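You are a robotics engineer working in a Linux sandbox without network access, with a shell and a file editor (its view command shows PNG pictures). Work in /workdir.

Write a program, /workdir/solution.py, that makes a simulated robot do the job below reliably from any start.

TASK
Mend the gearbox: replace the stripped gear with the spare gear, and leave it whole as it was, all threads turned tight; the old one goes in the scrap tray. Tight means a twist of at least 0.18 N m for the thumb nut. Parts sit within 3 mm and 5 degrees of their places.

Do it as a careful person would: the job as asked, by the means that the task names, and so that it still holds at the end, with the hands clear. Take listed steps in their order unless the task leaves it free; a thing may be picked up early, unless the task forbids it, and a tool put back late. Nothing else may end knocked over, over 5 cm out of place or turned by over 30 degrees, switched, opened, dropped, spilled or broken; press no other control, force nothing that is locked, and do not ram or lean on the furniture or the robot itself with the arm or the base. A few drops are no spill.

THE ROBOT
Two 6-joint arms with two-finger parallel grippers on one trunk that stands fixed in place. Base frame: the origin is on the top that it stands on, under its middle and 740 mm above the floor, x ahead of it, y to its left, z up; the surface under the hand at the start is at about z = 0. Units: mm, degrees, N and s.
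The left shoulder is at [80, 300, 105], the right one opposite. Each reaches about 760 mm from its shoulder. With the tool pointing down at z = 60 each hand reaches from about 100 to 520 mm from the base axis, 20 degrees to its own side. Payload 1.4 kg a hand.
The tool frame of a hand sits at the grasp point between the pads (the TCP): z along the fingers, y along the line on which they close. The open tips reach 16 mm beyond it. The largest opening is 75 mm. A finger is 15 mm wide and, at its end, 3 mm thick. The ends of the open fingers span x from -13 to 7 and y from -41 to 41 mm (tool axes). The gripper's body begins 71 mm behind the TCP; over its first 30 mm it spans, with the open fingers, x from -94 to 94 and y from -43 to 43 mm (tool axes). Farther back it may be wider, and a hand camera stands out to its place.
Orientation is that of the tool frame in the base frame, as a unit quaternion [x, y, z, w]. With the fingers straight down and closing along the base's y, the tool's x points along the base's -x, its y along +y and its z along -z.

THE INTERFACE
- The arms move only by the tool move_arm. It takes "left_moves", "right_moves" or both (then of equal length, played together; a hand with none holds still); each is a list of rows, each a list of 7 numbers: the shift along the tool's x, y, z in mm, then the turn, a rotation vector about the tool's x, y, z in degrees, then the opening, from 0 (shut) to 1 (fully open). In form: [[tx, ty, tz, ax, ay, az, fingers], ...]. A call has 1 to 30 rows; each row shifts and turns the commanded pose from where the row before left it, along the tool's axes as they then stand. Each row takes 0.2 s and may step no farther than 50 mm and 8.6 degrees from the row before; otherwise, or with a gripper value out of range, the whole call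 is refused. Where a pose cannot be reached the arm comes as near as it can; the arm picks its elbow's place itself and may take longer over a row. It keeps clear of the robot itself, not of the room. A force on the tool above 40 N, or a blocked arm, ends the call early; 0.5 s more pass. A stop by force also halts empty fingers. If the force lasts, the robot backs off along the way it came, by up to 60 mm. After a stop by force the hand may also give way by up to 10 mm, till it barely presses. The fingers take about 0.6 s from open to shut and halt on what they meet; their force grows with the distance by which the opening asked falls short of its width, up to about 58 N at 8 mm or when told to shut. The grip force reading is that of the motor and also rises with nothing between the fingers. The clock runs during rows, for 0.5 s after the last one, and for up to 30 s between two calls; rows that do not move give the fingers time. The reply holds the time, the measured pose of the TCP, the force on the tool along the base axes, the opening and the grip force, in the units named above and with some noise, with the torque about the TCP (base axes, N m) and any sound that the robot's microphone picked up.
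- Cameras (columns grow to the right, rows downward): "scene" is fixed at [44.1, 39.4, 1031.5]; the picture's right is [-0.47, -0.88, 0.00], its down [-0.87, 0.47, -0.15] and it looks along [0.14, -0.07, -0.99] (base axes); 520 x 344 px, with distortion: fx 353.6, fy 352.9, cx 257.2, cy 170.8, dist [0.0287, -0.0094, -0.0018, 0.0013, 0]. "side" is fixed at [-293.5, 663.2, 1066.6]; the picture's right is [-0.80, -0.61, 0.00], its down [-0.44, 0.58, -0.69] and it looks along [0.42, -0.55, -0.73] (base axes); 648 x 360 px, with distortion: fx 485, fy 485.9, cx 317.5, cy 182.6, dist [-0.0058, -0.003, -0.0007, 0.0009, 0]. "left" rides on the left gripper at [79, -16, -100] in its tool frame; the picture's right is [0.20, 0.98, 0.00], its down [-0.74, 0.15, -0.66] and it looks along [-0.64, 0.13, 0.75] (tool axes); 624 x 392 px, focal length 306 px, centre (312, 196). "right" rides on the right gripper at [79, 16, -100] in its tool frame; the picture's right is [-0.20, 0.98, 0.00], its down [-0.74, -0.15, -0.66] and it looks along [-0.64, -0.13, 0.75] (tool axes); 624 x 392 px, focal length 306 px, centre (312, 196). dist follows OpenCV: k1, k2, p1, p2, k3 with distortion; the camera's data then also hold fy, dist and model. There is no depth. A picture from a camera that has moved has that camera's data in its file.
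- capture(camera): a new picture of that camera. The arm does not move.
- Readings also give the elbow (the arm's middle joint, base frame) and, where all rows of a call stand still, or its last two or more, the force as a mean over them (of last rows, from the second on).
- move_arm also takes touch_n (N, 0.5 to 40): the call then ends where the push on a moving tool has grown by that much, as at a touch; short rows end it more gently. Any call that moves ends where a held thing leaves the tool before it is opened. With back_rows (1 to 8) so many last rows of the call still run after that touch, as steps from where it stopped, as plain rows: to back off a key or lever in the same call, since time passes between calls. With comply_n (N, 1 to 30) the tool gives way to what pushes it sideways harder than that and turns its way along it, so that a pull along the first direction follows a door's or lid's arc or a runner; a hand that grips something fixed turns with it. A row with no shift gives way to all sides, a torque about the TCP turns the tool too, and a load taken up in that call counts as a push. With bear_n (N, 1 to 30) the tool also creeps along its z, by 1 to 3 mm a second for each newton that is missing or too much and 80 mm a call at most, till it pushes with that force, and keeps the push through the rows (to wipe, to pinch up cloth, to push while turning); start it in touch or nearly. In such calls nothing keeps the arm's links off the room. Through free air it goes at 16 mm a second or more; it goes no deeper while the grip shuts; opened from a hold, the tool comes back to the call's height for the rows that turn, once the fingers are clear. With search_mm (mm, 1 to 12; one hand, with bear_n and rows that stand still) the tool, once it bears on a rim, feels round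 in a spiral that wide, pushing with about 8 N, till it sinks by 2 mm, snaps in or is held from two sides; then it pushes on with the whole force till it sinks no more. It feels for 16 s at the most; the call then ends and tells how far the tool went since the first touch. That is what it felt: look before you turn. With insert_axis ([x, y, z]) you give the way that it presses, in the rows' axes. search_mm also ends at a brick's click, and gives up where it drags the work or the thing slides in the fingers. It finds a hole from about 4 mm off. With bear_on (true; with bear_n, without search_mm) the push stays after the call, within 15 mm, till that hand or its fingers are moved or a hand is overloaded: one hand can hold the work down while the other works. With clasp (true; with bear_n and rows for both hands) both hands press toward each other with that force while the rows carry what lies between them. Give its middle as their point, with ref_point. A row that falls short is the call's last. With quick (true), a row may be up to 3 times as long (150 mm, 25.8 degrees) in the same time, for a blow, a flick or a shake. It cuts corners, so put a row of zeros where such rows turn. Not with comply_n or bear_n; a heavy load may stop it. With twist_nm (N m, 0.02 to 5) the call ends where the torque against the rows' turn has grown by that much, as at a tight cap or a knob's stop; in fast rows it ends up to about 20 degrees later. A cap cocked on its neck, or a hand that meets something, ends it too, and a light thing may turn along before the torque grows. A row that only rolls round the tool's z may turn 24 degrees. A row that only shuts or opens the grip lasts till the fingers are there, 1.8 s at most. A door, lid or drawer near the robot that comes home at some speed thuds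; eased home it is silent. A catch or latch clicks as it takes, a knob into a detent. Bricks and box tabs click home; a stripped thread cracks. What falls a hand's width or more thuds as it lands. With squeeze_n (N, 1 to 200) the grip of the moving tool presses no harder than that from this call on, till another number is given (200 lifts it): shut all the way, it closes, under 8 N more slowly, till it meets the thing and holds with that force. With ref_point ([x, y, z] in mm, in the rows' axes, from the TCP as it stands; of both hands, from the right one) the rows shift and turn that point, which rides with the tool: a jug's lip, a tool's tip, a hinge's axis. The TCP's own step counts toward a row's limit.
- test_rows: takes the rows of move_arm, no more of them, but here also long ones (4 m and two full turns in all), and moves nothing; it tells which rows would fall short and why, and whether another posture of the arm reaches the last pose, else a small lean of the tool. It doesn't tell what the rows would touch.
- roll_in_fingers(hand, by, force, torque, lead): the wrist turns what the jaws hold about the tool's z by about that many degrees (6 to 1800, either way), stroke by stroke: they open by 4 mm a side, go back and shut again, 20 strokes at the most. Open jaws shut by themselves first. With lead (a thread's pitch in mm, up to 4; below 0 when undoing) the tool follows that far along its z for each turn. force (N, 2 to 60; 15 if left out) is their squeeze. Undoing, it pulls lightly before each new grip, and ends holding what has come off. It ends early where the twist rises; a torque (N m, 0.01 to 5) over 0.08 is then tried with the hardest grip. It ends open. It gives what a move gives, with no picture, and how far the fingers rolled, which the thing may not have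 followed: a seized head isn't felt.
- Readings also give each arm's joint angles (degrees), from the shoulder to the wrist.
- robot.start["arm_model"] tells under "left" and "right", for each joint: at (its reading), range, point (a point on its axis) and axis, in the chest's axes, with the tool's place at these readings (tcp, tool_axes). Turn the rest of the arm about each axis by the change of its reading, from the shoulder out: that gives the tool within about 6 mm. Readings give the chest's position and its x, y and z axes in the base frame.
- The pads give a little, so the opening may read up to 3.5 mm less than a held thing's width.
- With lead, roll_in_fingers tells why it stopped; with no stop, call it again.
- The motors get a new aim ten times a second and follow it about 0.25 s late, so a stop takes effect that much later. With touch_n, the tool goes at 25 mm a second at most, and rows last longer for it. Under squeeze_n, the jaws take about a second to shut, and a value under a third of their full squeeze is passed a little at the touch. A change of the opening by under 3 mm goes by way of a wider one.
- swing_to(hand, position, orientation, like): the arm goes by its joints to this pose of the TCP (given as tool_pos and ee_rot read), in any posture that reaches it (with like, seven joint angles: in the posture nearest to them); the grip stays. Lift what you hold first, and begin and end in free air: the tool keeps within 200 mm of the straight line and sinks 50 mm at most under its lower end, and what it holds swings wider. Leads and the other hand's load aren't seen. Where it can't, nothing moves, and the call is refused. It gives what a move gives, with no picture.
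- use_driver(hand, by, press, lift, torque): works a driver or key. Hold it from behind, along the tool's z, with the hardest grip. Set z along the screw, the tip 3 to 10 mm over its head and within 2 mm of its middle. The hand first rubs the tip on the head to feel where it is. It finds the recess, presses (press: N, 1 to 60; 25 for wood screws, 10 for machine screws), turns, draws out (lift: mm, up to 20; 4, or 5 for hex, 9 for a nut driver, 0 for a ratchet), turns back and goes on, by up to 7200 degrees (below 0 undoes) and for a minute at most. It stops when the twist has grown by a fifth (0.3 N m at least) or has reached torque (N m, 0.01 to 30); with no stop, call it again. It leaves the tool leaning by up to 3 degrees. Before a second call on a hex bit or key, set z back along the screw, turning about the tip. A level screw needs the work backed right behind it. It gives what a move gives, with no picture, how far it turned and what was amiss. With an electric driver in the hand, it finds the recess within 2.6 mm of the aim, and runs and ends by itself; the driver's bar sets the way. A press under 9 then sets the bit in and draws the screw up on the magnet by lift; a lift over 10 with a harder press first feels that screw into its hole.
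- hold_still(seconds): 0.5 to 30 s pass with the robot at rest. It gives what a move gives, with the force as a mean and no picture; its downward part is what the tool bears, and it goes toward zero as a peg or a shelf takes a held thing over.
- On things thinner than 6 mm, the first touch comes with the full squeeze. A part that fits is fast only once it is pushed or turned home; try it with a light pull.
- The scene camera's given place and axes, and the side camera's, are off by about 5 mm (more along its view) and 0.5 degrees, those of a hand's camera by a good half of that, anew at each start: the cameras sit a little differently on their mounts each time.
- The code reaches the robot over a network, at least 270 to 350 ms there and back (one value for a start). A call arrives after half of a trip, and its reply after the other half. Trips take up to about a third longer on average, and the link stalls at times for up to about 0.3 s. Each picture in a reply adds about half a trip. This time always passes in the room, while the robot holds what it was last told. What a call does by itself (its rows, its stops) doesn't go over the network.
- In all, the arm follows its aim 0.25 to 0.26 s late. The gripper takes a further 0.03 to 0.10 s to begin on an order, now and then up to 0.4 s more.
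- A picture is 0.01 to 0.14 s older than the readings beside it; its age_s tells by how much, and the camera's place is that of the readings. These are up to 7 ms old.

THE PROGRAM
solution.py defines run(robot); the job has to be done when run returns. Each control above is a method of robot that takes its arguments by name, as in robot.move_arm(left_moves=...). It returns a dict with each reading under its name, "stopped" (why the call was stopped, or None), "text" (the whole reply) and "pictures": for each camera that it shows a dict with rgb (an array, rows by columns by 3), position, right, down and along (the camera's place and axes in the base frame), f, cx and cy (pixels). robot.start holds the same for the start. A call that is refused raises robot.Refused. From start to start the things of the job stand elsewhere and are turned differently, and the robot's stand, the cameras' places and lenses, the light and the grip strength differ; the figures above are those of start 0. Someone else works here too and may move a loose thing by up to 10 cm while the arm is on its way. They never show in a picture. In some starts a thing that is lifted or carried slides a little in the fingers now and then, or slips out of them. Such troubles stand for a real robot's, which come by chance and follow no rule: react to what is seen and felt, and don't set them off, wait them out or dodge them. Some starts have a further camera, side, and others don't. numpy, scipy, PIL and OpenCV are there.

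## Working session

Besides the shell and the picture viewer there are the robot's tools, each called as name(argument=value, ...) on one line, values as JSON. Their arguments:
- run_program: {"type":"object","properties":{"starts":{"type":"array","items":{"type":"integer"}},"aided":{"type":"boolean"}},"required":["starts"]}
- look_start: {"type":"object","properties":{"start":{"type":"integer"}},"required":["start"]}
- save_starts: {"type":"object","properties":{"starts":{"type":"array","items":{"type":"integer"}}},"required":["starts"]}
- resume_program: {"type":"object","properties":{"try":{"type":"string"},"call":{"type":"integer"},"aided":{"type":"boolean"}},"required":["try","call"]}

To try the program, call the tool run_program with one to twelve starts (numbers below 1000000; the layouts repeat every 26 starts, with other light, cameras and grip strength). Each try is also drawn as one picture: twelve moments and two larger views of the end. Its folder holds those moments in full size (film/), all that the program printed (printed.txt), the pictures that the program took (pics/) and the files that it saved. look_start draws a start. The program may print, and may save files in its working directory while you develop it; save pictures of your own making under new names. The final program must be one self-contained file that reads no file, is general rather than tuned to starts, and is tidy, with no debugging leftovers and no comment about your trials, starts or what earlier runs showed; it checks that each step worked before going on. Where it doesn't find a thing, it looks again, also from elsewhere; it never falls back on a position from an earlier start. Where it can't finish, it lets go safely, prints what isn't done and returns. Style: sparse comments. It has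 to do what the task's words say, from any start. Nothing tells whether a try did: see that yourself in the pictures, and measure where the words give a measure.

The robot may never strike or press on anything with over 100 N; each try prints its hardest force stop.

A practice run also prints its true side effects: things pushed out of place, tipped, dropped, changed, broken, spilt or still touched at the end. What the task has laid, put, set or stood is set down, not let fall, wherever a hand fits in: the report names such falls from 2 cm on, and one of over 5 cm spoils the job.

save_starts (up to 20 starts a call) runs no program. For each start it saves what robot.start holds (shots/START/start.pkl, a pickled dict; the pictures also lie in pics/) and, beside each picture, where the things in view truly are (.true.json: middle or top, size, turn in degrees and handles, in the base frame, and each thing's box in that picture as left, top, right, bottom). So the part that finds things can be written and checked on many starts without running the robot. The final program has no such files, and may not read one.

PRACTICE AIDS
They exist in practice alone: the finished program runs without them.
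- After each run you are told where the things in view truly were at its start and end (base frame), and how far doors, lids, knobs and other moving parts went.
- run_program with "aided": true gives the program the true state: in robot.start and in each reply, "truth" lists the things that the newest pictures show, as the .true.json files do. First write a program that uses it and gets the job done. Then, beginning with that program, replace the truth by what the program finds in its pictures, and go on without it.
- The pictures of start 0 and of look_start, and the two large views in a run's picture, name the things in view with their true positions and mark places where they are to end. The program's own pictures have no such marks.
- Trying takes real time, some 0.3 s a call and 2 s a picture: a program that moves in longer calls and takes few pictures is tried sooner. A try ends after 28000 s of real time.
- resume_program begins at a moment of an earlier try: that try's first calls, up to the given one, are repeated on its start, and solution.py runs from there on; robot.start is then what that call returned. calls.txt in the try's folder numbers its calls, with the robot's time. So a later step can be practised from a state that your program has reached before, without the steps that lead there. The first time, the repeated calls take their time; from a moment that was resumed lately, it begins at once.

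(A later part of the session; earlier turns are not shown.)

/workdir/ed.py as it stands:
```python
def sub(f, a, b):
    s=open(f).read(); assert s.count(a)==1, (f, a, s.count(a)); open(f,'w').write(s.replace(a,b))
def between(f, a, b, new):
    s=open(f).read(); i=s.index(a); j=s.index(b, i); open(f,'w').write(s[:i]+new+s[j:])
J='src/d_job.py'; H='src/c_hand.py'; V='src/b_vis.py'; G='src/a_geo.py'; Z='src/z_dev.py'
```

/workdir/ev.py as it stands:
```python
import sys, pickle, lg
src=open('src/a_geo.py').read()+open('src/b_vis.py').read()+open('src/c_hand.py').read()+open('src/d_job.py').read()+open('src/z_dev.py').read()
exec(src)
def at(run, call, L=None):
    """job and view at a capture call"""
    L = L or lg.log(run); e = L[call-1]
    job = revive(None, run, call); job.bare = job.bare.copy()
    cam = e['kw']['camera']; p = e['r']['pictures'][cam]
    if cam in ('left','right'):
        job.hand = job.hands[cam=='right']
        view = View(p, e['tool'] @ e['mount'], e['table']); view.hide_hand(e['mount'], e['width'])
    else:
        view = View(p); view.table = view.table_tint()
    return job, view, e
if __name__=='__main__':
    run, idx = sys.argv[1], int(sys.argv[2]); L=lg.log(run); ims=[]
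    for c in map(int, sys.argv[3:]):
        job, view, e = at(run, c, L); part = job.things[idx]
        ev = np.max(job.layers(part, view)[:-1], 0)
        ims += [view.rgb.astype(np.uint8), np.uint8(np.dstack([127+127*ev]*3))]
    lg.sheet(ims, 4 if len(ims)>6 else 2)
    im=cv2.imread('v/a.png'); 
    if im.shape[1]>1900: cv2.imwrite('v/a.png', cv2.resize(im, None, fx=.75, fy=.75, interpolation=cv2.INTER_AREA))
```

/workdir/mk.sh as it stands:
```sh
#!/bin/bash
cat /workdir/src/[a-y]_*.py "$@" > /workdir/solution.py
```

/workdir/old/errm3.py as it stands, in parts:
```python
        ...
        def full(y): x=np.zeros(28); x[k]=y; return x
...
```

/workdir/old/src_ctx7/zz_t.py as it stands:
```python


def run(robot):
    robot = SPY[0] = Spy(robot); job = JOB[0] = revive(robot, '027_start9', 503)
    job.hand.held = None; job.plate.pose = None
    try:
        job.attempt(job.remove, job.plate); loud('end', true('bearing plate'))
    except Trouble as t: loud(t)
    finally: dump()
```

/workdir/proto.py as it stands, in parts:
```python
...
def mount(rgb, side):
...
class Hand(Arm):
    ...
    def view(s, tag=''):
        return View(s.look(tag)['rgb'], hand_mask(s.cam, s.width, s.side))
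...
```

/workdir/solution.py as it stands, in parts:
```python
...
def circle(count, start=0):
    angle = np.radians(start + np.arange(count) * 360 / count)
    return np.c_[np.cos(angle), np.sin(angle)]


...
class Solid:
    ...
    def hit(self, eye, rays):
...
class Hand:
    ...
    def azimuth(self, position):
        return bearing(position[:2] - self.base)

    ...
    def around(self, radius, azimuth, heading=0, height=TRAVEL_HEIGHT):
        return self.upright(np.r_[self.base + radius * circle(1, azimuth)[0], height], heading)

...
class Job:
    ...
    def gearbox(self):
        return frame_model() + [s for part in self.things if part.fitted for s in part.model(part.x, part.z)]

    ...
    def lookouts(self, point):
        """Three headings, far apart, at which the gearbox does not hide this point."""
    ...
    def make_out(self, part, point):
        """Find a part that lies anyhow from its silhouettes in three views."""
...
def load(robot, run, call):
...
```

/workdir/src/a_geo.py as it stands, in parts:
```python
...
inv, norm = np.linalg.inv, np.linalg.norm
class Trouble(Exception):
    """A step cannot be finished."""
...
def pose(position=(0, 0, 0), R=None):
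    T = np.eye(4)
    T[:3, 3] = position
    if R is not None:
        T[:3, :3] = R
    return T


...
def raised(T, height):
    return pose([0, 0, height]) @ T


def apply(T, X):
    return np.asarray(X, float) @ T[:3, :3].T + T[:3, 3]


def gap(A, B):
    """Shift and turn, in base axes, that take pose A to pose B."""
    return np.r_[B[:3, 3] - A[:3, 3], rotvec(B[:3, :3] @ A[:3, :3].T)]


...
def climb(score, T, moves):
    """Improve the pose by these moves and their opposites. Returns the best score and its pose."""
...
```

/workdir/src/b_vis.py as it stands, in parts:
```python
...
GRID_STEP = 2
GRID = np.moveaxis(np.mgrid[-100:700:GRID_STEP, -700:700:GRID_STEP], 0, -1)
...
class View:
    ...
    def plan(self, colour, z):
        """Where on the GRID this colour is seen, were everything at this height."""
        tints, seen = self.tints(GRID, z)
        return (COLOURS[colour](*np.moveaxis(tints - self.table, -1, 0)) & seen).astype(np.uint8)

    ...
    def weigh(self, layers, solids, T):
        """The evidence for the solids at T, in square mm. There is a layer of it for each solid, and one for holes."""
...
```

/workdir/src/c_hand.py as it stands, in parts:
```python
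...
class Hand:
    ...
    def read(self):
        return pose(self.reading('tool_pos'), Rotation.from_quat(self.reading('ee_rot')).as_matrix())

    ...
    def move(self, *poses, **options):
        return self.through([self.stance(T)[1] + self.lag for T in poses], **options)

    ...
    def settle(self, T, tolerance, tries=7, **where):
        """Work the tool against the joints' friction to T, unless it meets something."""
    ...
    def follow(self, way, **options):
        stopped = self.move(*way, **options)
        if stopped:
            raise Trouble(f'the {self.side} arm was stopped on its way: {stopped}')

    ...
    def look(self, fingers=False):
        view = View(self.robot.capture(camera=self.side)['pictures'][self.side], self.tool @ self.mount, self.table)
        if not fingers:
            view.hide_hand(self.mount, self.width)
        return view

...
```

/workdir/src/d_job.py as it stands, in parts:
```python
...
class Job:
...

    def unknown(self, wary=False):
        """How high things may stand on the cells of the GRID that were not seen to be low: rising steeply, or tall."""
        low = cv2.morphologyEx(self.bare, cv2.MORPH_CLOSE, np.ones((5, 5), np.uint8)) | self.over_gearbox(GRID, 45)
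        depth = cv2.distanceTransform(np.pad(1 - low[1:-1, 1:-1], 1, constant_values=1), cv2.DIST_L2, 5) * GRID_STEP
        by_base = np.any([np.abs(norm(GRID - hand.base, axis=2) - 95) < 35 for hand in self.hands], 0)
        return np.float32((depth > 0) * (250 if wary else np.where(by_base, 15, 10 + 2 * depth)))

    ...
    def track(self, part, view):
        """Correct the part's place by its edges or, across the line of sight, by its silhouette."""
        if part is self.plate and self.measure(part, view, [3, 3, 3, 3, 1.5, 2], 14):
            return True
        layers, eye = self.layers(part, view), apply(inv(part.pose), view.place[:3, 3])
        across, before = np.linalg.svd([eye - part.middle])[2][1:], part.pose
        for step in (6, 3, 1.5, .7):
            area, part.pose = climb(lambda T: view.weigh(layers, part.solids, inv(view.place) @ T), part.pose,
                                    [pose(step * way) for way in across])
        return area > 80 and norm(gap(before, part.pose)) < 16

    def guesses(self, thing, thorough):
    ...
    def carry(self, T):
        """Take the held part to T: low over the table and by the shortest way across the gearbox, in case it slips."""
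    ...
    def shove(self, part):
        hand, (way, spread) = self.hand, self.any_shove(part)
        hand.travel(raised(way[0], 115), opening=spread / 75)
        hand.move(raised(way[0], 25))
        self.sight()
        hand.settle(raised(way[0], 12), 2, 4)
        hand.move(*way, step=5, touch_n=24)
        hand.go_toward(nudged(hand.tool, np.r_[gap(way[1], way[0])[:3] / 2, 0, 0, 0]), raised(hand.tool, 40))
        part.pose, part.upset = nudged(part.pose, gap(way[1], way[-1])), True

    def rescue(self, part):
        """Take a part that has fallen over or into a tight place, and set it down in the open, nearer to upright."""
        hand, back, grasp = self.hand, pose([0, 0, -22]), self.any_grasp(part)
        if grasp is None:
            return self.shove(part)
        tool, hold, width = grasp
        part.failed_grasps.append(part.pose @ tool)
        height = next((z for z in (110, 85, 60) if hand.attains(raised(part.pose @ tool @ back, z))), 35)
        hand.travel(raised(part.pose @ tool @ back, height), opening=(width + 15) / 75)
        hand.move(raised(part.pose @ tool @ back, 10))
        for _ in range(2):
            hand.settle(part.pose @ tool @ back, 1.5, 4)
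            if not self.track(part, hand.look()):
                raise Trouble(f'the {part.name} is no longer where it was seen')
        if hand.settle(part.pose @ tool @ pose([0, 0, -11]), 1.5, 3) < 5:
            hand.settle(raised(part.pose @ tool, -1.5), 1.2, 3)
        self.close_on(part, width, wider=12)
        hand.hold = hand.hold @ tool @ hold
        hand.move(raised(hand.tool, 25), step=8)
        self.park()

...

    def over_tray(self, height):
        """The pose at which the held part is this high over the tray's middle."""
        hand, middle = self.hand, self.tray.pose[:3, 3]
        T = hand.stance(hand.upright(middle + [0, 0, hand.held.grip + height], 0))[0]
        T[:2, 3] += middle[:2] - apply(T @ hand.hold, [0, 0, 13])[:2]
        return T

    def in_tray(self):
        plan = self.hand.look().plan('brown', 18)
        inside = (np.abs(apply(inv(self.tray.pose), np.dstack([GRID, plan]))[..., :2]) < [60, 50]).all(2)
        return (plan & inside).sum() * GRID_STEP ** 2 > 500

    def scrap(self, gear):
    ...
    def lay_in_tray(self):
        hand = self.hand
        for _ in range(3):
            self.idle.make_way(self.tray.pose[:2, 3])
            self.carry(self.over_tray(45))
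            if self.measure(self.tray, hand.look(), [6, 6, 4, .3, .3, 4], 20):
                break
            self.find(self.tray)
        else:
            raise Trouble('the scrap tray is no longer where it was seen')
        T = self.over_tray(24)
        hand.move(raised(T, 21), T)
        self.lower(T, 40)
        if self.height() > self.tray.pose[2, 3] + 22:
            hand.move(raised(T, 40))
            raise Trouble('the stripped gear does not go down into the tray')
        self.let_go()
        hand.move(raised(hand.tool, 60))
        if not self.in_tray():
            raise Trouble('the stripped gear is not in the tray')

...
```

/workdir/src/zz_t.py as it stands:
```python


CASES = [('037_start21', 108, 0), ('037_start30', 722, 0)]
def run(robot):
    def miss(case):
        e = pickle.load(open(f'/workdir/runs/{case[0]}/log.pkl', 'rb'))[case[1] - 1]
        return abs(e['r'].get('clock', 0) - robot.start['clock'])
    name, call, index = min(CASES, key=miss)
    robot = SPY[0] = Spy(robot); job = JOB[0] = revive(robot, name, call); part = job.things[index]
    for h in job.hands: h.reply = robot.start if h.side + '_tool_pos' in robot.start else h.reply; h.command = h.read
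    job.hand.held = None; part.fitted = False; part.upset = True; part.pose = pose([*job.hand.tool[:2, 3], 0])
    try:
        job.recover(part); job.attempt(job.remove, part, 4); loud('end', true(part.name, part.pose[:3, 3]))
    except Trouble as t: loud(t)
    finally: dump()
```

View /workdir/runs/041_start30/film.png

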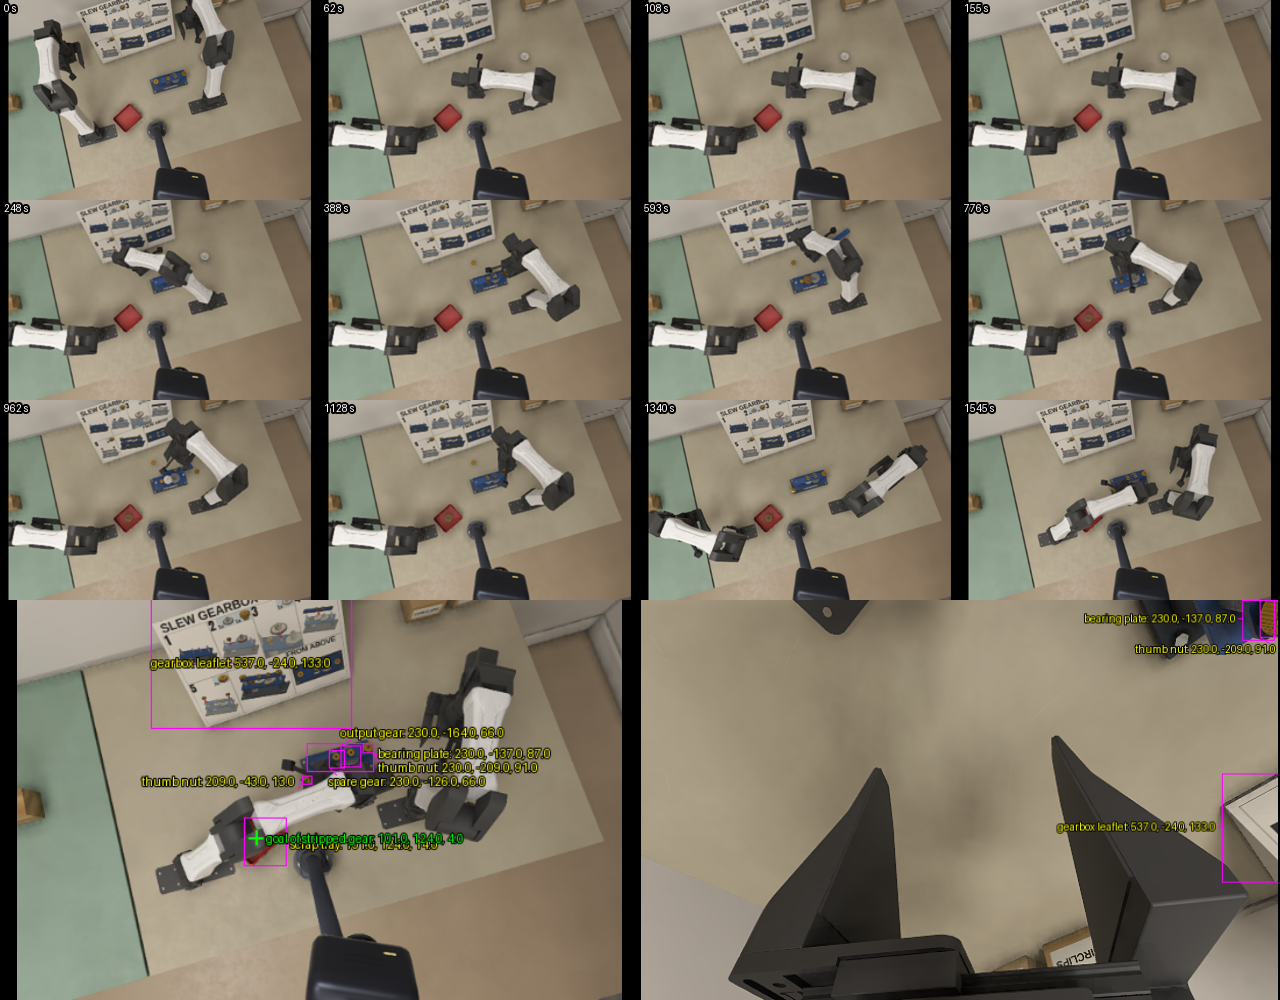

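```bash
cd /workdir; grep "any_grasp\|track\|make_out" runs/040_start21/trace.txt | cut -c1-200; python ev.py 040_start21 0 20 41 61 81
```

```text
[14 254s] make_out thumb nut True [495.15 328.32] [496.17 325.4   14.01] 8 ([488.0, 324.0, 11.0], 128.0, 0)
[16 254s] any_grasp w 25 lean 42 cam -0.7 heading -49 [ 0.42  0.   16.07] [-13.25  20.88 108.48  22.84  54.89 -49.08]
[20 267s] track False [497.2  320.21  25.79] ([488.0, 324.0, 11.0], 128.0, 0)
[34 296s] make_out thumb nut True [500.42 326.07] [496.99 323.73  17.28] 15 ([488.0, 324.0, 11.0], 128.0, 0)
[36 296s] any_grasp w 25 lean 35 cam -0.6 heading -39 [-0.  -0.  13.1] [-12.52  27.82  95.19  37.92  58.21 -38.6 ]
[41 310s] track False [501.97 328.37  20.45] ([488.0, 324.0, 11.0], 128.0, 0)
[55 339s] make_out thumb nut True [500.23 325.77] [496.72 324.38  17.94] 12 ([488.0, 324.0, 11.0], 128.0, 0)
[57 339s] any_grasp w 25 lean 35 cam -0.5 heading -48 [-0.   -0.62 16.03] [ -7.12  17.63 110.37  21.45  69.94 -48.53]
[61 353s] track False [497.97 319.39  25.36] ([488.0, 324.0, 11.0], 128.0, 0)
[75 381s] make_out thumb nut True [500.97 326.71] [497.53 323.82  18.23] 20 ([488.0, 324.0, 11.0], 128.0, 0)
[77 381s] any_grasp w 25 lean 36 cam -0.6 heading -43 [-0.  -0.  13.1] [-12.05  24.97  99.66  33.28  58.7  -42.51]
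[81 395s] track False [497.22 321.2   20.95] ([488.0, 324.0, 11.0], 128.0, 0)
```

View /workdir/v/a.png

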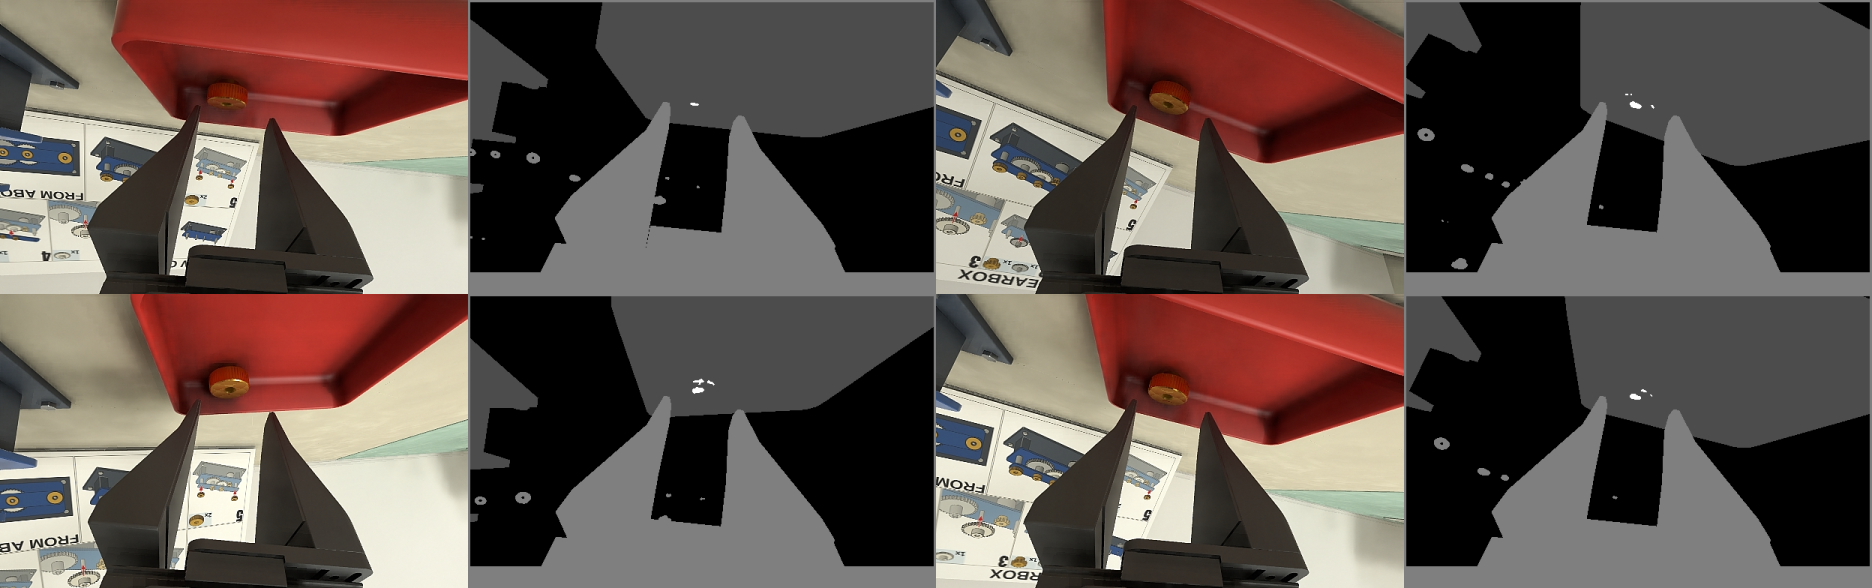

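```bash
cd /workdir; python - <<'E'
from ed import *
sub(J, """        across, before = np.linalg.svd([eye - part.middle])[2][1:], part.pose
        for step in (6, 3, 1.5, .7):
            area, part.pose = climb(lambda T: view.weigh(layers, part.solids, inv(view.place) @ T), part.pose,
                                    [pose(step * way) for way in across])
        return area > 80 and norm(gap(before, part.pose)) < 16
""", """        across, T = np.linalg.svd([eye - part.middle])[2][1:], part.pose
        for step in (6, 3, 1.5, .7):
            moves = [pose(step * way) for way in across]
            area, T = climb(lambda E: view.weigh(layers, part.solids, inv(view.place) @ E), T, moves)
        if area < 80:
            return self.over_tray(part.pose[:3, 3])  # the tray's walls hide it or tint it red
        before, part.pose = part.pose, T
        return norm(gap(before, T)) < 16
""")
sub(J, """    def unknown(self, wary=False):""", """    def over_tray(self, points):
        return (np.abs((points[..., :2] - self.tray.pose[:2, 3]) @ self.tray.pose[:2, :2]) < [60, 50]).all(-1)

    def unknown(self, wary=False):""")
sub(J, """    def over_tray(self, height):""", """    def above_tray(self, height):""")
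sub(J, "self.carry(self.over_tray(45))", "self.carry(self.above_tray(45))")
sub(J, "T = self.over_tray(24)", "T = self.above_tray(24)")
sub(J, """        plan = self.hand.look().plan('brown', 18)
        inside = (np.abs(apply(inv(self.tray.pose), np.dstack([GRID, plan]))[..., :2]) < [60, 50]).all(2)
        return (plan & inside).sum() * GRID_STEP ** 2 > 500
""", """        return (self.hand.look().plan('brown', 18) & self.over_tray(GRID)).sum() * GRID_STEP ** 2 > 500
""")
sub(J, """        hand.move(raised(part.pose @ tool @ back, 10))
        for _ in range(2):
            hand.settle(part.pose @ tool @ back, 1.5, 4)
""", """        hand.follow([raised(part.pose @ tool @ back, 10)], step=15)
        for _ in range(2):
            if hand.settle(part.pose @ tool @ back, 1.5, 4) > 8:
                raise Trouble(f'the hand does not get to the {part.name}')
""")
sub(J, """        hand.move(raised(way[0], 25))
""", """        hand.follow([raised(way[0], 25)], step=15)
""")
E
python - <<'E'
s=open('/workdir/src/zz_t.py').read()
s=s.replace("CASES = [('037_start21', 108, 0), ('037_start30', 722, 0)]","CASES = [('037_start21', 107, 0), ('037_start30', 721, 0)]").replace("e['r'].get('clock', 0)","e['r']['clock']").replace("name, call, index = min(CASES, key=miss)","name, call, index = min(CASES, key=miss); assert miss((name, call)) < 1")
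open('/workdir/src/zz_t.py','w').write(s)
E
grep -h "settle" runs/03[5-7]*/trace.txt | awk '{if ($4>8) print}' | wc -l; grep -h -B1 "track" runs/03[5-7]*/trace.txt | grep settle | awk '{print $4}' | sort -n | tail -8;  ./mk.sh src/z_dev.py src/zz_t.py
```

```text
0
1.56
1.56
1.58
1.62
1.63
1.66
1.67
1.77
```

resume_program(try="037_start21", call=107, aided=true)

```text
start 21: the program ran to its end; ended at 302 s after 40 calls; force stops 0; side effects: none; picture: runs/042_start21/film.png
truly, at the start (base frame, mm): motor pinion middle [380.0, 196.0, 61.0], turned -135.0 degrees; output gear middle [329.0, 146.0, 66.0], turned -135.0 degrees; spare gear middle [311.0, -20.0, 14.0], turned 19.0 degrees; bearing plate middle [349.0, 165.0, 87.0], turned -135.0 degrees; thumb nut middle [400.0, 216.0, 92.0], turned -135.0 degrees; thumb nut middle [298.0, 114.0, 92.0], turned -135.0 degrees; stripped gear middle [356.0, 172.0, 66.0], turned -135.0 degrees; scrap top [477.0, 365.0, 4.0], turned 50.0 degrees; scrap tray middle [477.0, 365.0, 14.0], turned 50.0 degrees; box of circlips middle [362.0, -345.0, 37.0], turned -137.0 degrees; box of motor brushes middle [273.0, -446.0, 37.0], turned -132.0 degrees; gearbox leaflet middle [600.0, 17.0, 133.0], turned -144.0 degrees
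truly, at the end (base frame, mm): motor pinion middle [380.0, 196.0, 61.0], turned -135.0 degrees; output gear middle [329.0, 146.0, 66.0], turned -135.0 degrees; spare gear middle [311.0, -20.0, 14.0], turned 19.0 degrees; bearing plate middle [349.0, 165.0, 87.0], turned -135.0 degrees; thumb nut middle [354.0, 277.0, 7.0], turned 161.0 degrees; thumb nut middle [298.0, 114.0, 92.0], turned -135.0 degrees; stripped gear middle [356.0, 172.0, 66.0], turned -135.0 degrees; scrap top [479.0, 364.0, 4.0], turned 50.0 degrees; box of motor brushes middle [273.0, -446.0, 37.0], turned -132.0 degrees; scrap tray middle [479.0, 364.0, 14.0], turned 50.0 degrees; box of circlips middle [362.0, -345.0, 37.0], turned -137.0 degrees; gearbox leaflet middle [600.0, 17.0, 133.0], turned -144.0 degrees
[40 301s] end ([354.0, 277.0, 7.0], 161.0, 0)
```

resume_program(try="037_start30", call=721, aided=true)

```text
start 30: the program ran to its end; ended at 1775 s after 200 calls; force stops 0; side effects: none; picture: runs/043_start30/film.png
truly, at the start (base frame, mm): output gear middle [230.0, -164.0, 66.0], turned -90.0 degrees; spare gear middle [311.0, -361.0, 14.0], turned -127.0 degrees; bearing plate middle [230.0, -137.0, 87.0], turned -90.0 degrees; thumb nut middle [230.0, -65.0, 92.0], turned -90.0 degrees; thumb nut middle [230.0, -209.0, 92.0], turned -90.0 degrees; stripped gear middle [230.0, -126.0, 66.0], turned -90.0 degrees; scrap top [103.0, 126.0, 4.0], turned -63.0 degrees; box of circlips middle [600.0, -488.0, 37.0], turned -92.0 degrees; gearbox leaflet middle [537.0, -24.0, 133.0], turned -86.0 degrees; scrap tray middle [103.0, 126.0, 14.0], turned -63.0 degrees; box of motor brushes middle [608.0, -623.0, 37.0], turned -87.0 degrees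; cross screwdriver middle [340.0, 699.0, 101.0], turned -90.0 degrees
truly, at the end (base frame, mm): motor pinion middle [230.0, -93.0, 61.0], turned -91.0 degrees; output gear middle [230.0, -164.0, 66.0], turned -90.0 degrees; spare gear middle [230.0, -126.0, 66.0], turned 116.0 degrees; bearing plate middle [230.0, -137.0, 87.0], turned -90.0 degrees; thumb nut middle [213.0, 30.0, 7.0], turned 80.0 degrees; thumb nut middle [230.0, -209.0, 91.0], turned -129.0 degrees; stripped gear middle [102.0, 122.0, 18.0], turned -8.0 degrees; scrap top [101.0, 124.0, 4.0], turned -64.0 degrees; scrap tray middle [101.0, 124.0, 14.0], turned -64.0 degrees; gearbox leaflet middle [537.0, -24.0, 133.0], turned -86.0 degrees; cross screwdriver middle [340.0, 699.0, 101.0], turned -90.0 degrees; tool block middle [340.0, 740.0, 35.0], turned -90.0 degrees; track roller middle [160.0, 780.0, 12.0], turned -90.0 degrees
truly, parts that move: way bar (green end pushed in: it drives in; red: o slides from -5 (shut) to 5 (open) mm: 5 at the start, 5 to 5 on the way, 5 at the end
[41 1408s] the thumb nut was not found; trying again
[86 1526s] the thumb nut was not found; trying again
[127 1618s]   !! ["right hand out of reach, approached as far as the arm can: row 1 (row 1: the arm would meet the robot's body; short by 3.0 mm and 0
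[127 1618s] the right arm does not get to [159. -39.  15.]; trying again
[200 1773s] end ([213.0, 30.0, 7.0], 80.0, 0)
```

```bash
cd /workdir; grep -v "measure thumb nut False 0.00\|sight\|measure scrap" runs/043_start30/trace.txt | cut -c1-200 | head -70
```

```text
[0 1311s] == recover thumb nut
[6 1319s] == remove thumb nut
[6 1319s] == find thumb nut
[14 1336s] make_out thumb nut False [205.04 -38.26]
[41 1408s] the thumb nut was not found; trying again
[41 1408s] == recover thumb nut
[45 1418s] measure thumb nut False 0.01 1 [-0.   -0.02 -0.47  0.03 -0.   -0.  ] [228.07 -66.1   85.5 ] tilt 0.0 ([209.0, -43.0, 13.0], 0.0, 180)
[51 1431s] == remove thumb nut
[51 1431s] == find thumb nut
[59 1453s] make_out thumb nut False [206.53 -38.06]
[86 1526s] the thumb nut was not found; trying again
[86 1526s] == recover thumb nut
[90 1535s] measure thumb nut False 0.04 3 [ 0.02  0.09  1.99 -0.08  0.02  0.  ] [228.07 -66.1   85.5 ] tilt 0.0 ([209.0, -43.0, 13.0], 0.0, 180)
[92 1539s] measure thumb nut False 0.02 1 [-0.01 -0.    0.14  0.   -0.01  0.  ] [228.07 -66.1   85.5 ] tilt 0.0 ([209.0, -43.0, 13.0], 0.0, 180)
[96 1548s] == remove thumb nut
[96 1548s] == find thumb nut
[104 1570s] make_out thumb nut True [205.49 -38.42] [207.68 -42.35   9.52] 174 ([209.0, -43.0, 13.0], 0.0, 180)
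[105 1570s] == rescue thumb nut
[107 1570s] any_shove [-107.44    5.53   23.16] [-107.44  -74.47   23.16] 20 0 [ 57.59  32.75  87.26  73.17 101.03  59.92]
[111 1589s] settle 0.50 [ 0.15  0.02  0.28 -0.06  0.11 -0.11]
[113 1596s] == find thumb nut
[115 1600s] measure thumb nut True 0.78 54 [ 0.63  0.56 -0.44  0.    0.    0.  ] [172.37 -53.56  -0.44] tilt 0.0 ([175.0, -55.0, 7.0], 26.0, 180)
[115 1600s] inverted thumb nut ([175.0, -55.0, 7.0], 26.0, 180)
[115 1600s] == rescue thumb nut
[117 1600s] any_grasp w 25 lean 20 cam 0.3 heading 99 [-0.   -0.    6.55] [ 89.09   8.37 125.87  46.61 109.82 -74.7 ]
[120 1612s] settle 0.41 [ 0.06  0.14  0.2  -0.07  0.11 -0.13]
[121 1612s] track True [170.52 -51.05   9.74] ([175.0, -55.0, 7.0], 26.0, 180)
[122 1614s] settle 1.44 [ 0.07  0.18  0.11 -0.04  0.13 -0.09]
[123 1614s] track True [169.94 -50.18   9.96] ([175.0, -55.0, 7.0], 26.0, 180)
[125 1616s] settle 1.17 [ 0.05  0.24  0.18 -0.15  0.11 -0.13]
[127 1618s]   !! ["right hand out of reach, approached as far as the arm can: row 1 (row 1: the arm would meet the robot's body; short by 3.0 mm and 0.0 degrees)"]
[127 1618s] the right arm does not get to [159. -39.  15.]; trying again
[127 1618s] == recover thumb nut
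[138 1644s] == remove thumb nut
[138 1644s] == find thumb nut
[141 1658s] measure thumb nut True 0.83 55 [-2.76  2.8  -2.59 -0.    0.    0.  ] [172.7  -52.98  -2.19] tilt 0.0 ([175.0, -55.0, 7.0], 26.0, 180)
[141 1658s] inverted thumb nut ([175.0, -55.0, 7.0], 26.0, 180)
[141 1658s] == rescue thumb nut
[143 1658s] any_grasp w 14 lean 20 cam 0.3 heading 99 [-0.    0.   -3.25] [ 89.05   7.51 124.85  48.43 109.89 -74.79]
[146 1666s] settle 1.08 [ 0.11  0.04  0.1  -0.03  0.1  -0.07]
[147 1666s] track True [170.8  -50.49   7.95] ([175.0, -55.0, 7.0], 26.0, 180)
[149 1668s] settle 0.99 [ 0.16 -0.09 -0.09  0.1   0.05 -0.01]
[150 1668s] track True [169.42 -49.64   8.27] ([175.0, -55.0, 7.0], 26.0, 180)
[152 1671s] settle 0.57 [ 0.18 -0.14 -0.16  0.14 -0.01 -0.01]
[153 1672s] settle 0.61 [ 0.19 -0.17 -0.19  0.19 -0.06 -0.03]
[154 1674s] close_on thumb nut 23.8 41.7 [0.03 0.44 8.71]
[155 1675s] == park
[156 1675s] free_spot [364. -92.   0.] 119
[165 1700s] lower -0.0 [0.3, -0.7, 1.6] [364.29 -92.33  24.13] 41
[167 1703s] == find thumb nut
[170 1711s] measure thumb nut True 0.70 49 [-0.8 -0.9 -4.4  0.   0.   0. ] [ 380.8 -121.1   -4.4] tilt 0.0 ([383.0, -118.0, 7.0], 163.0, 180)
[170 1711s] inverted thumb nut ([383.0, -118.0, 7.0], 163.0, 180)
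[170 1711s] == rescue thumb nut
[171 1711s] any_grasp w 25 lean 30 cam 0.5 heading -119 [-0.   -0.    6.55] [ 10.7   17.34 120.71  32.41  60.9  102.55]
[175 1726s] settle 0.33 [ 0.15 -0.17 -0.02  0.12 -0.21  0.03]
[176 1726s] track True [ 381.52 -122.59    5.12] ([383.0, -118.0, 7.0], 163.0, 180)
[177 1727s] settle 1.59 [ 0.09 -0.22  0.07  0.06 -0.36  0.11]
[178 1727s] track True [ 380.81 -121.9     5.16] ([383.0, -118.0, 7.0], 163.0, 180)
[180 1730s] settle 1.54 [ 0.14 -0.26  0.07  0.12 -0.45  0.16]
[182 1732s] settle 1.10 [ 0.2  -0.29  0.21  0.03 -0.48  0.26]
[183 1734s] close_on thumb nut 23.8 41.8 [3.81 0.84 0.64]
[184 1736s] == park
[185 1736s] free_spot [204.  36.   0.] 112
[193 1760s] lower 5.0 [-3.1, -4.0, 1.1] [196.74  37.96  24.44] 38
[195 1762s] == find thumb nut
[199 1773s] measure thumb nut True 0.84 58 [-1.55  0.3   1.44 -0.   -0.01 -0.  ] [212.69  31.12   1.44] tilt 0.0 ([213.0, 30.0, 7.0], 80.0, 0)
[200 1773s] approach [212.69  31.12] (-15, 0)
[200 1773s] end ([213.0, 30.0, 7.0], 80.0, 0)
```

```bash
cd /workdir; python ev.py 043_start30 0 10 12 14; cat t33.py | head -30
```

```text
from t32 import *
def show(k):
    c=C[k]; st=pickle.load(open(f"runs/{c['run']}/states.pkl",'rb')); job=load(None,c['run'],max(s for s in st if s<=c['call']))
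    e=c['views'][0]; h=job.hand=job.hands[e['kw']['camera']=='right']; h.held=None
    for p,(T,f) in zip(job.things,e['parts']): p.pose,p.fitted=T,f
    part=min([p for p in job.things if p.name==c['name']],key=lambda p: 1e5*p.fitted + (0 if p.pose is None or slant(p.pose)>5 or p.pose[2,3]==0 else 1e3) )
    views=[]
    for e in c['views']:
        p=e['r']['pictures'][e['kw']['camera']]; v=View(dict(p,rgb=cv2.imdecode(p['rgb'],1)), e['tool']@e['mount'], e['table']); v.hide_hand(e['mount'],e['width']); views.append(v)
    it=iter(views); h.look=lambda: next(it); job.hover=lambda *a: None
    ok=job.make_out(part,c['point']); ims=[]
    for v in views:
        Ls=job.layers(part,v); im=v.rgb.astype(np.uint8).copy(); ev=np.uint8(127+127*np.clip(np.dstack([Ls[1],Ls[-1]/2,Ls[0]]),-1,1))
        T=part.pose if ok else pose([*c['point'],0])
        if ok:
            for s in part.solids: cv2.polylines(im,[cv2.convexHull(np.int32(v.pixels(inv(v.place)@part.pose,s.corners)))],True,(0,255,0),1)
        x,y=np.clip(v.pixels(inv(v.place)@T,part.middle[None])[0].astype(int),[150,120],[624-150,392-120])
        ims+=[im[y-120:y+120,x-150:x+150],ev[y-120:y+120,x-150:x+150]]
    return ims
lg.sheet([i for k in sys.argv[1:] for i in show(int(k))],6)
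```

View /workdir/v/a.png

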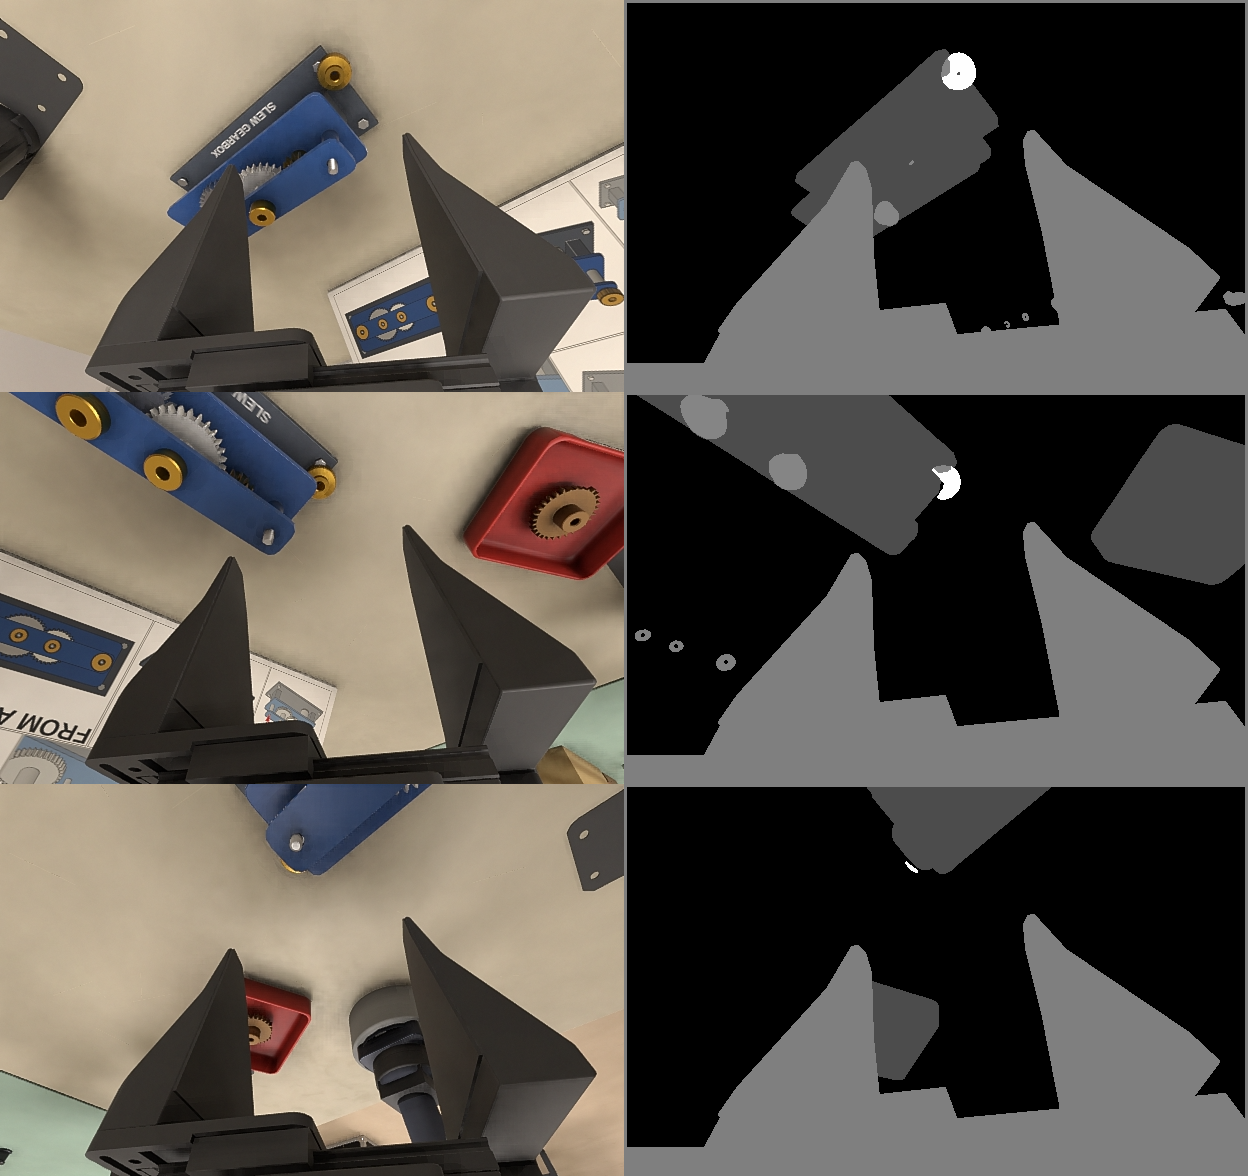

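```bash
cd /workdir; python - <<'E'
from ed import *
between(J, "    def lookouts(self, point):", "    def make_out(", '''    def lookouts(self, point):
        """Three headings, far apart, at which the gearbox hides the least of what lies round this point."""
        hand, headings, hidden = self.hand, np.arange(-100, 101, 10), []
        ring = apply(inv(self.box), np.c_[point + 15 * circle(8), np.full(8, 10)])
        for heading in headings:
            T = hand.around(norm(point - hand.base) - 15, hand.azimuth(point), heading)
            eye = apply(inv(self.box) @ T, hand.mount[:3, 3])
            hidden.append((np.min([solid.hit(eye, ring - eye)[0] for solid in self.gearbox()], 0) < .95).sum())
        clear = headings[np.array(hidden) <= sorted(hidden)[9]]
        return [clear[int(share * len(clear))] for share in (.1, .5, .9)]

''')
E
python - <<'E'
from ev import *
job=load(None,'043_start30',6)
for p in ([205,-38],[150,-200],[230,-137],[300,-137],[230,-250]): real_print(p, job.lookouts(np.array(p,float)))
E
./mk.sh; awk 'length>120' solution.py | wc -l; awk 'length>130' solution.py | wc -l; python -m pyflakes solution.py 2>&1 | head; awk 'length>120 {print FILENAME":"FNR": "length}' src/[a-d]_*.py | tr '\n' ' '
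```

```text
[205, -38] [np.int64(-90), np.int64(-50), np.int64(-10)]
[150, -200] [np.int64(-80), np.int64(0), np.int64(80)]
[230, -137] [np.int64(-80), np.int64(0), np.int64(80)]
[300, -137] [np.int64(-80), np.int64(0), np.int64(80)]
[230, -250] [np.int64(-50), np.int64(20), np.int64(90)]
29
2
python3.13: No module named pyflakes
src/b_vis.py:54: 122 src/b_vis.py:55: 132 src/b_vis.py:131: 121 src/b_vis.py:256: 129 src/b_vis.py:308: 123 src/b_vis.py:314: 132 src/b_vis.py:379: 125 src/b_vis.py:386: 123 src/c_hand.py:187: 124 src/d_job.py:32: 126 src/d_job.py:104: 127 src/d_job.py:223: 122 src/d_job.py:229: 122 src/d_job.py:237: 122 src/d_job.py:245: 129 src/d_job.py:314: 123 src/d_job.py:330: 127 src/d_job.py:439: 126 src/d_job.py:474: 127 src/d_job.py:509: 125 src/d_job.py:596: 122 src/d_job.py:620: 123 src/d_job.py:629: 124 src/d_job.py:632: 125 src/d_job.py:636: 123 src/d_job.py:642: 128 src/d_job.py:650: 127 src/d_job.py:965: 125 src/d_job.py:966: 125 
```

```bash
cd /workdir; grep -n "set upright\|does not reach\|DROP" runs/037_start38/trace.txt | cut -c1-160 | head -30; grep "any_grasp\|make_out\|free_spot\|any_shove\|close_on\|inverted" runs/037_start38/trace.txt | awk -F'[][ ]' '$2>=380' | cut -c1-190 | head -64
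```

```text
91:[155 328s] DROP thumb nut [ 83   1 105] -> [157 -24   7] 180
142:[239 469s] DROP stripped gear [-44 -23  97] -> [-32 -69  24] 90
203:[331 634s] DROP spare gear [-10   0  93] -> [-46  63  14] 0
224:[367 687s] DROP spare gear [-41  45  79] -> [-37  81  16] 166
334:[570 1064s] the spare gear could not be set upright; trying again
446:[767 1413s] the spare gear could not be set upright; trying again
560:[971 1781s] the spare gear could not be set upright; trying again
676:[1186 2174s] the spare gear could not be set upright; trying again
790:[1398 2565s] the spare gear could not be set upright; trying again
834:[1467 2662s] DROP bearing plate [-11   0 107] -> [   2 -113    8] 177
884:[1530 2783s] the right arm does not reach [ 136. -104.  113.]; trying again
888:[1534 2793s] the right arm does not reach [ 136. -104.  113.]; trying again
892:[1538 2804s] the right arm does not reach [ 136. -104.  113.]; trying again
896:[1543 2810s] DROP bearing plate [ -21 -211  122] -> [  24 -185    7] 0
956:[1640 2947s] DROP thumb nut [71 -3 99] -> [197  -2   7] 0
975:[1665 2980s] DROP thumb nut [138   0  70] -> [153   0   7] 0
999:[1698 3023s] DROP thumb nut [ 72   0 103] -> [71  0 98] 0
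[381 714s] make_out spare gear True [403.44 -49.71] [408.47 -49.71  17.01] 160 ([409.0, -50.0, 16.0], 148.0, 166)
[384 714s] any_shove [-74.36  72.97  24.  ] [ 5.64 72.97 24.  ] 0 0 [ 43.66  50.28  55.58  73.74  89.11 -46.05]
[398 751s] make_out spare gear True [ 412.67 -119.81] [ 414.23 -118.28   15.84] 174 ([414.0, -119.0, 14.0], 166.0, 180)
[399 751s] inverted spare gear ([414.0, -119.0, 14.0], 166.0, 180)
[400 751s] any_grasp w 22 lean 30 cam 0.5 heading -117 [ 0.   0.  -1.5] [  8.69  23.58 107.55  43.26  59.36 100.9 ]
[411 775s] close_on spare gear 21.9 39.7 [-1.03  0.67  7.17]
[413 777s] free_spot [ 108. -124.    0.] 106
[428 813s] inverted spare gear ([66.0, -92.0, 14.0], 44.0, 180)
[430 813s] any_grasp w 46 lean 30 cam 0.5 heading -73 [ 0. -0. 13.] [ 61.76  15.59 123.67  61.82  67.46  43.44]
[440 828s] close_on spare gear 46.5 39.3 [ 7.35 -0.55 -5.11]
[442 830s] free_spot [ 108. -124.    0.] 106
[456 862s] inverted spare gear ([70.0, -101.0, 14.0], 177.0, 180)
[458 862s] any_grasp w 46 lean 30 cam 0.5 heading -101 [-0.  0. 13.] [ 51.49   1.13 140.    51.24  61.59  64.18]
[468 878s] close_on spare gear 46.7 39.8 [ 7.14  0.53 -6.05]
[470 879s] free_spot [ 108. -124.    0.] 106
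[484 912s] inverted spare gear ([73.0, -91.0, 14.0], -25.0, 180)
[486 912s] any_grasp w 46 lean 30 cam 0.5 heading -71 [-0. -0. 13.] [ 60.71  16.51 122.33  62.6   67.85  42.4 ]
[495 925s] close_on spare gear 46.7 40.3 [ 7.09 -0.48 -4.53]
[497 927s] free_spot [ 108. -124.    0.] 106
[518 971s] make_out spare gear True [ 70.41 -93.48] [ 65.69 -92.24  14.56] 1 ([68.0, -93.0, 14.0], 111.0, 180)
[519 971s] inverted spare gear ([68.0, -93.0, 14.0], 111.0, 180)
[521 971s] any_grasp w 46 lean 30 cam 0.5 heading -57 [ 0.  0. 13.] [ 66.43  20.98 116.4   67.09  71.48  33.35]
[530 992s] close_on spare gear 46.7 39.3 [ 7.22 -0.42 -4.84]
[532 993s] free_spot [ 108. -124.    0.] 106
[547 1025s] inverted spare gear ([68.0, -94.0, 14.0], -133.0, 180)
[549 1025s] any_grasp w 46 lean 30 cam 0.5 heading -72 [ 0. -0. 13.] [ 61.17  15.35 123.87  62.06  67.68  42.86]
[557 1039s] close_on spare gear 46.4 39.5 [ 7.12 -0.75 -6.07]
[559 1040s] free_spot [ 108. -124.    0.] 106
[579 1085s] inverted spare gear ([67.0, -96.0, 14.0], 8.0, 180)
[581 1085s] any_grasp w 46 lean 30 cam 0.5 heading -72 [ 0. -0. 13.] [ 61.26  15.39 124.24  61.62  67.65  42.93]
[591 1100s] close_on spare gear 46.5 38.1 [ 7.1  -0.75 -4.59]
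[593 1102s] free_spot [ 108. -124.    0.] 106
[607 1133s] inverted spare gear ([78.0, -94.0, 14.0], 128.0, 180)
[609 1133s] any_grasp w 46 lean 30 cam 0.5 heading -84 [ 0. -0. 13.] [ 54.9   10.84 129.48  57.5   64.7   51.75]
[618 1147s] close_on spare gear 46.1 39.1 [ 7.3  -0.23 -5.4 ]
[620 1149s] free_spot [ 108. -124.    0.] 106
[634 1181s] inverted spare gear ([70.0, -99.0, 14.0], -69.0, 180)
[636 1181s] any_grasp w 46 lean 30 cam 0.5 heading -86 [ 0. -0. 13.] [ 55.53   8.91 131.68  56.96  64.51  52.4 ]
[646 1196s] close_on spare gear 46.7 39.9 [ 6.15 -0.22 -5.75]
[648 1198s] free_spot [ 108. -124.    0.] 106
[662 1230s] inverted spare gear ([67.0, -92.0, 14.0], 74.0, 180)
[664 1230s] any_grasp w 46 lean 30 cam 0.5 heading -73 [-0.  0. 13.] [ 61.72  15.63 123.66  61.79  67.48  43.4 ]
[672 1243s] close_on spare gear 46.7 40.3 [ 6.82  0.17 -5.47]
[674 1245s] free_spot [ 108. -124.    0.] 106
[688 1276s] inverted spare gear ([68.0, -93.0, 14.0], -154.0, 180)
[690 1276s] any_grasp w 46 lean 30 cam 0.5 heading -87 [-0.  0. 13.] [ 56.78   9.52 130.99  56.49  64.13  53.72]
[699 1291s] close_on spare gear 46.6 39.2 [ 7.34 -0.79 -5.76]
[701 1292s] free_spot [ 108. -124.    0.] 106
[715 1324s] inverted spare gear ([75.0, -93.0, 14.0], -13.0, 180)
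[717 1324s] any_grasp w 46 lean 30 cam 0.5 heading -70 [-0.  0. 13.] [ 60.03  16.48 122.39  62.83  68.11  41.71]
[727 1340s] close_on spare gear 46.6 39.9 [ 7.75  0.88 -5.5 ]
[729 1342s] free_spot [ 108. -124.    0.] 106
[743 1373s] inverted spare gear ([69.0, -92.0, 14.0], 125.0, 180)
[745 1373s] any_grasp w 46 lean 30 cam 0.5 heading -72 [-0. -0. 13.] [ 61.13  16.04 123.02  62.24  67.7   42.8 ]
[754 1388s] close_on spare gear 46.6 39.3 [ 7.6  -0.38 -5.76]
[756 1390s] free_spot [ 108. -124.    0.] 106
[776 1433s] inverted spare gear ([74.0, -92.0, 14.0], -108.0, 180)
[779 1433s] any_grasp w 46 lean 30 cam 0.5 heading -86 [-0.  0. 13.] [ 55.81  10.38 129.92  57.11  64.41  52.73]
[787 1447s] close_on spare gear 46.6 40.1 [ 7.14 -0.26 -6.12]
[789 1448s] free_spot [ 108. -124.    0.] 106
[809 1492s] make_out spare gear True [ 69.24 -90.69] [ 63.51 -90.27  13.74] 0 ([66.0, -90.0, 14.0], 35.0, 180)
[810 1492s] inverted spare gear ([66.0, -90.0, 14.0], 35.0, 180)
[812 1492s] any_grasp w 46 lean 30 cam 0.5 heading -58 [-0. -0. 13.] [ 66.86  21.13 116.07  67.15  71.3   33.76]
[821 1512s] close_on spare gear 46.5 39.7 [ 7.54 -0.49 -5.74]
```

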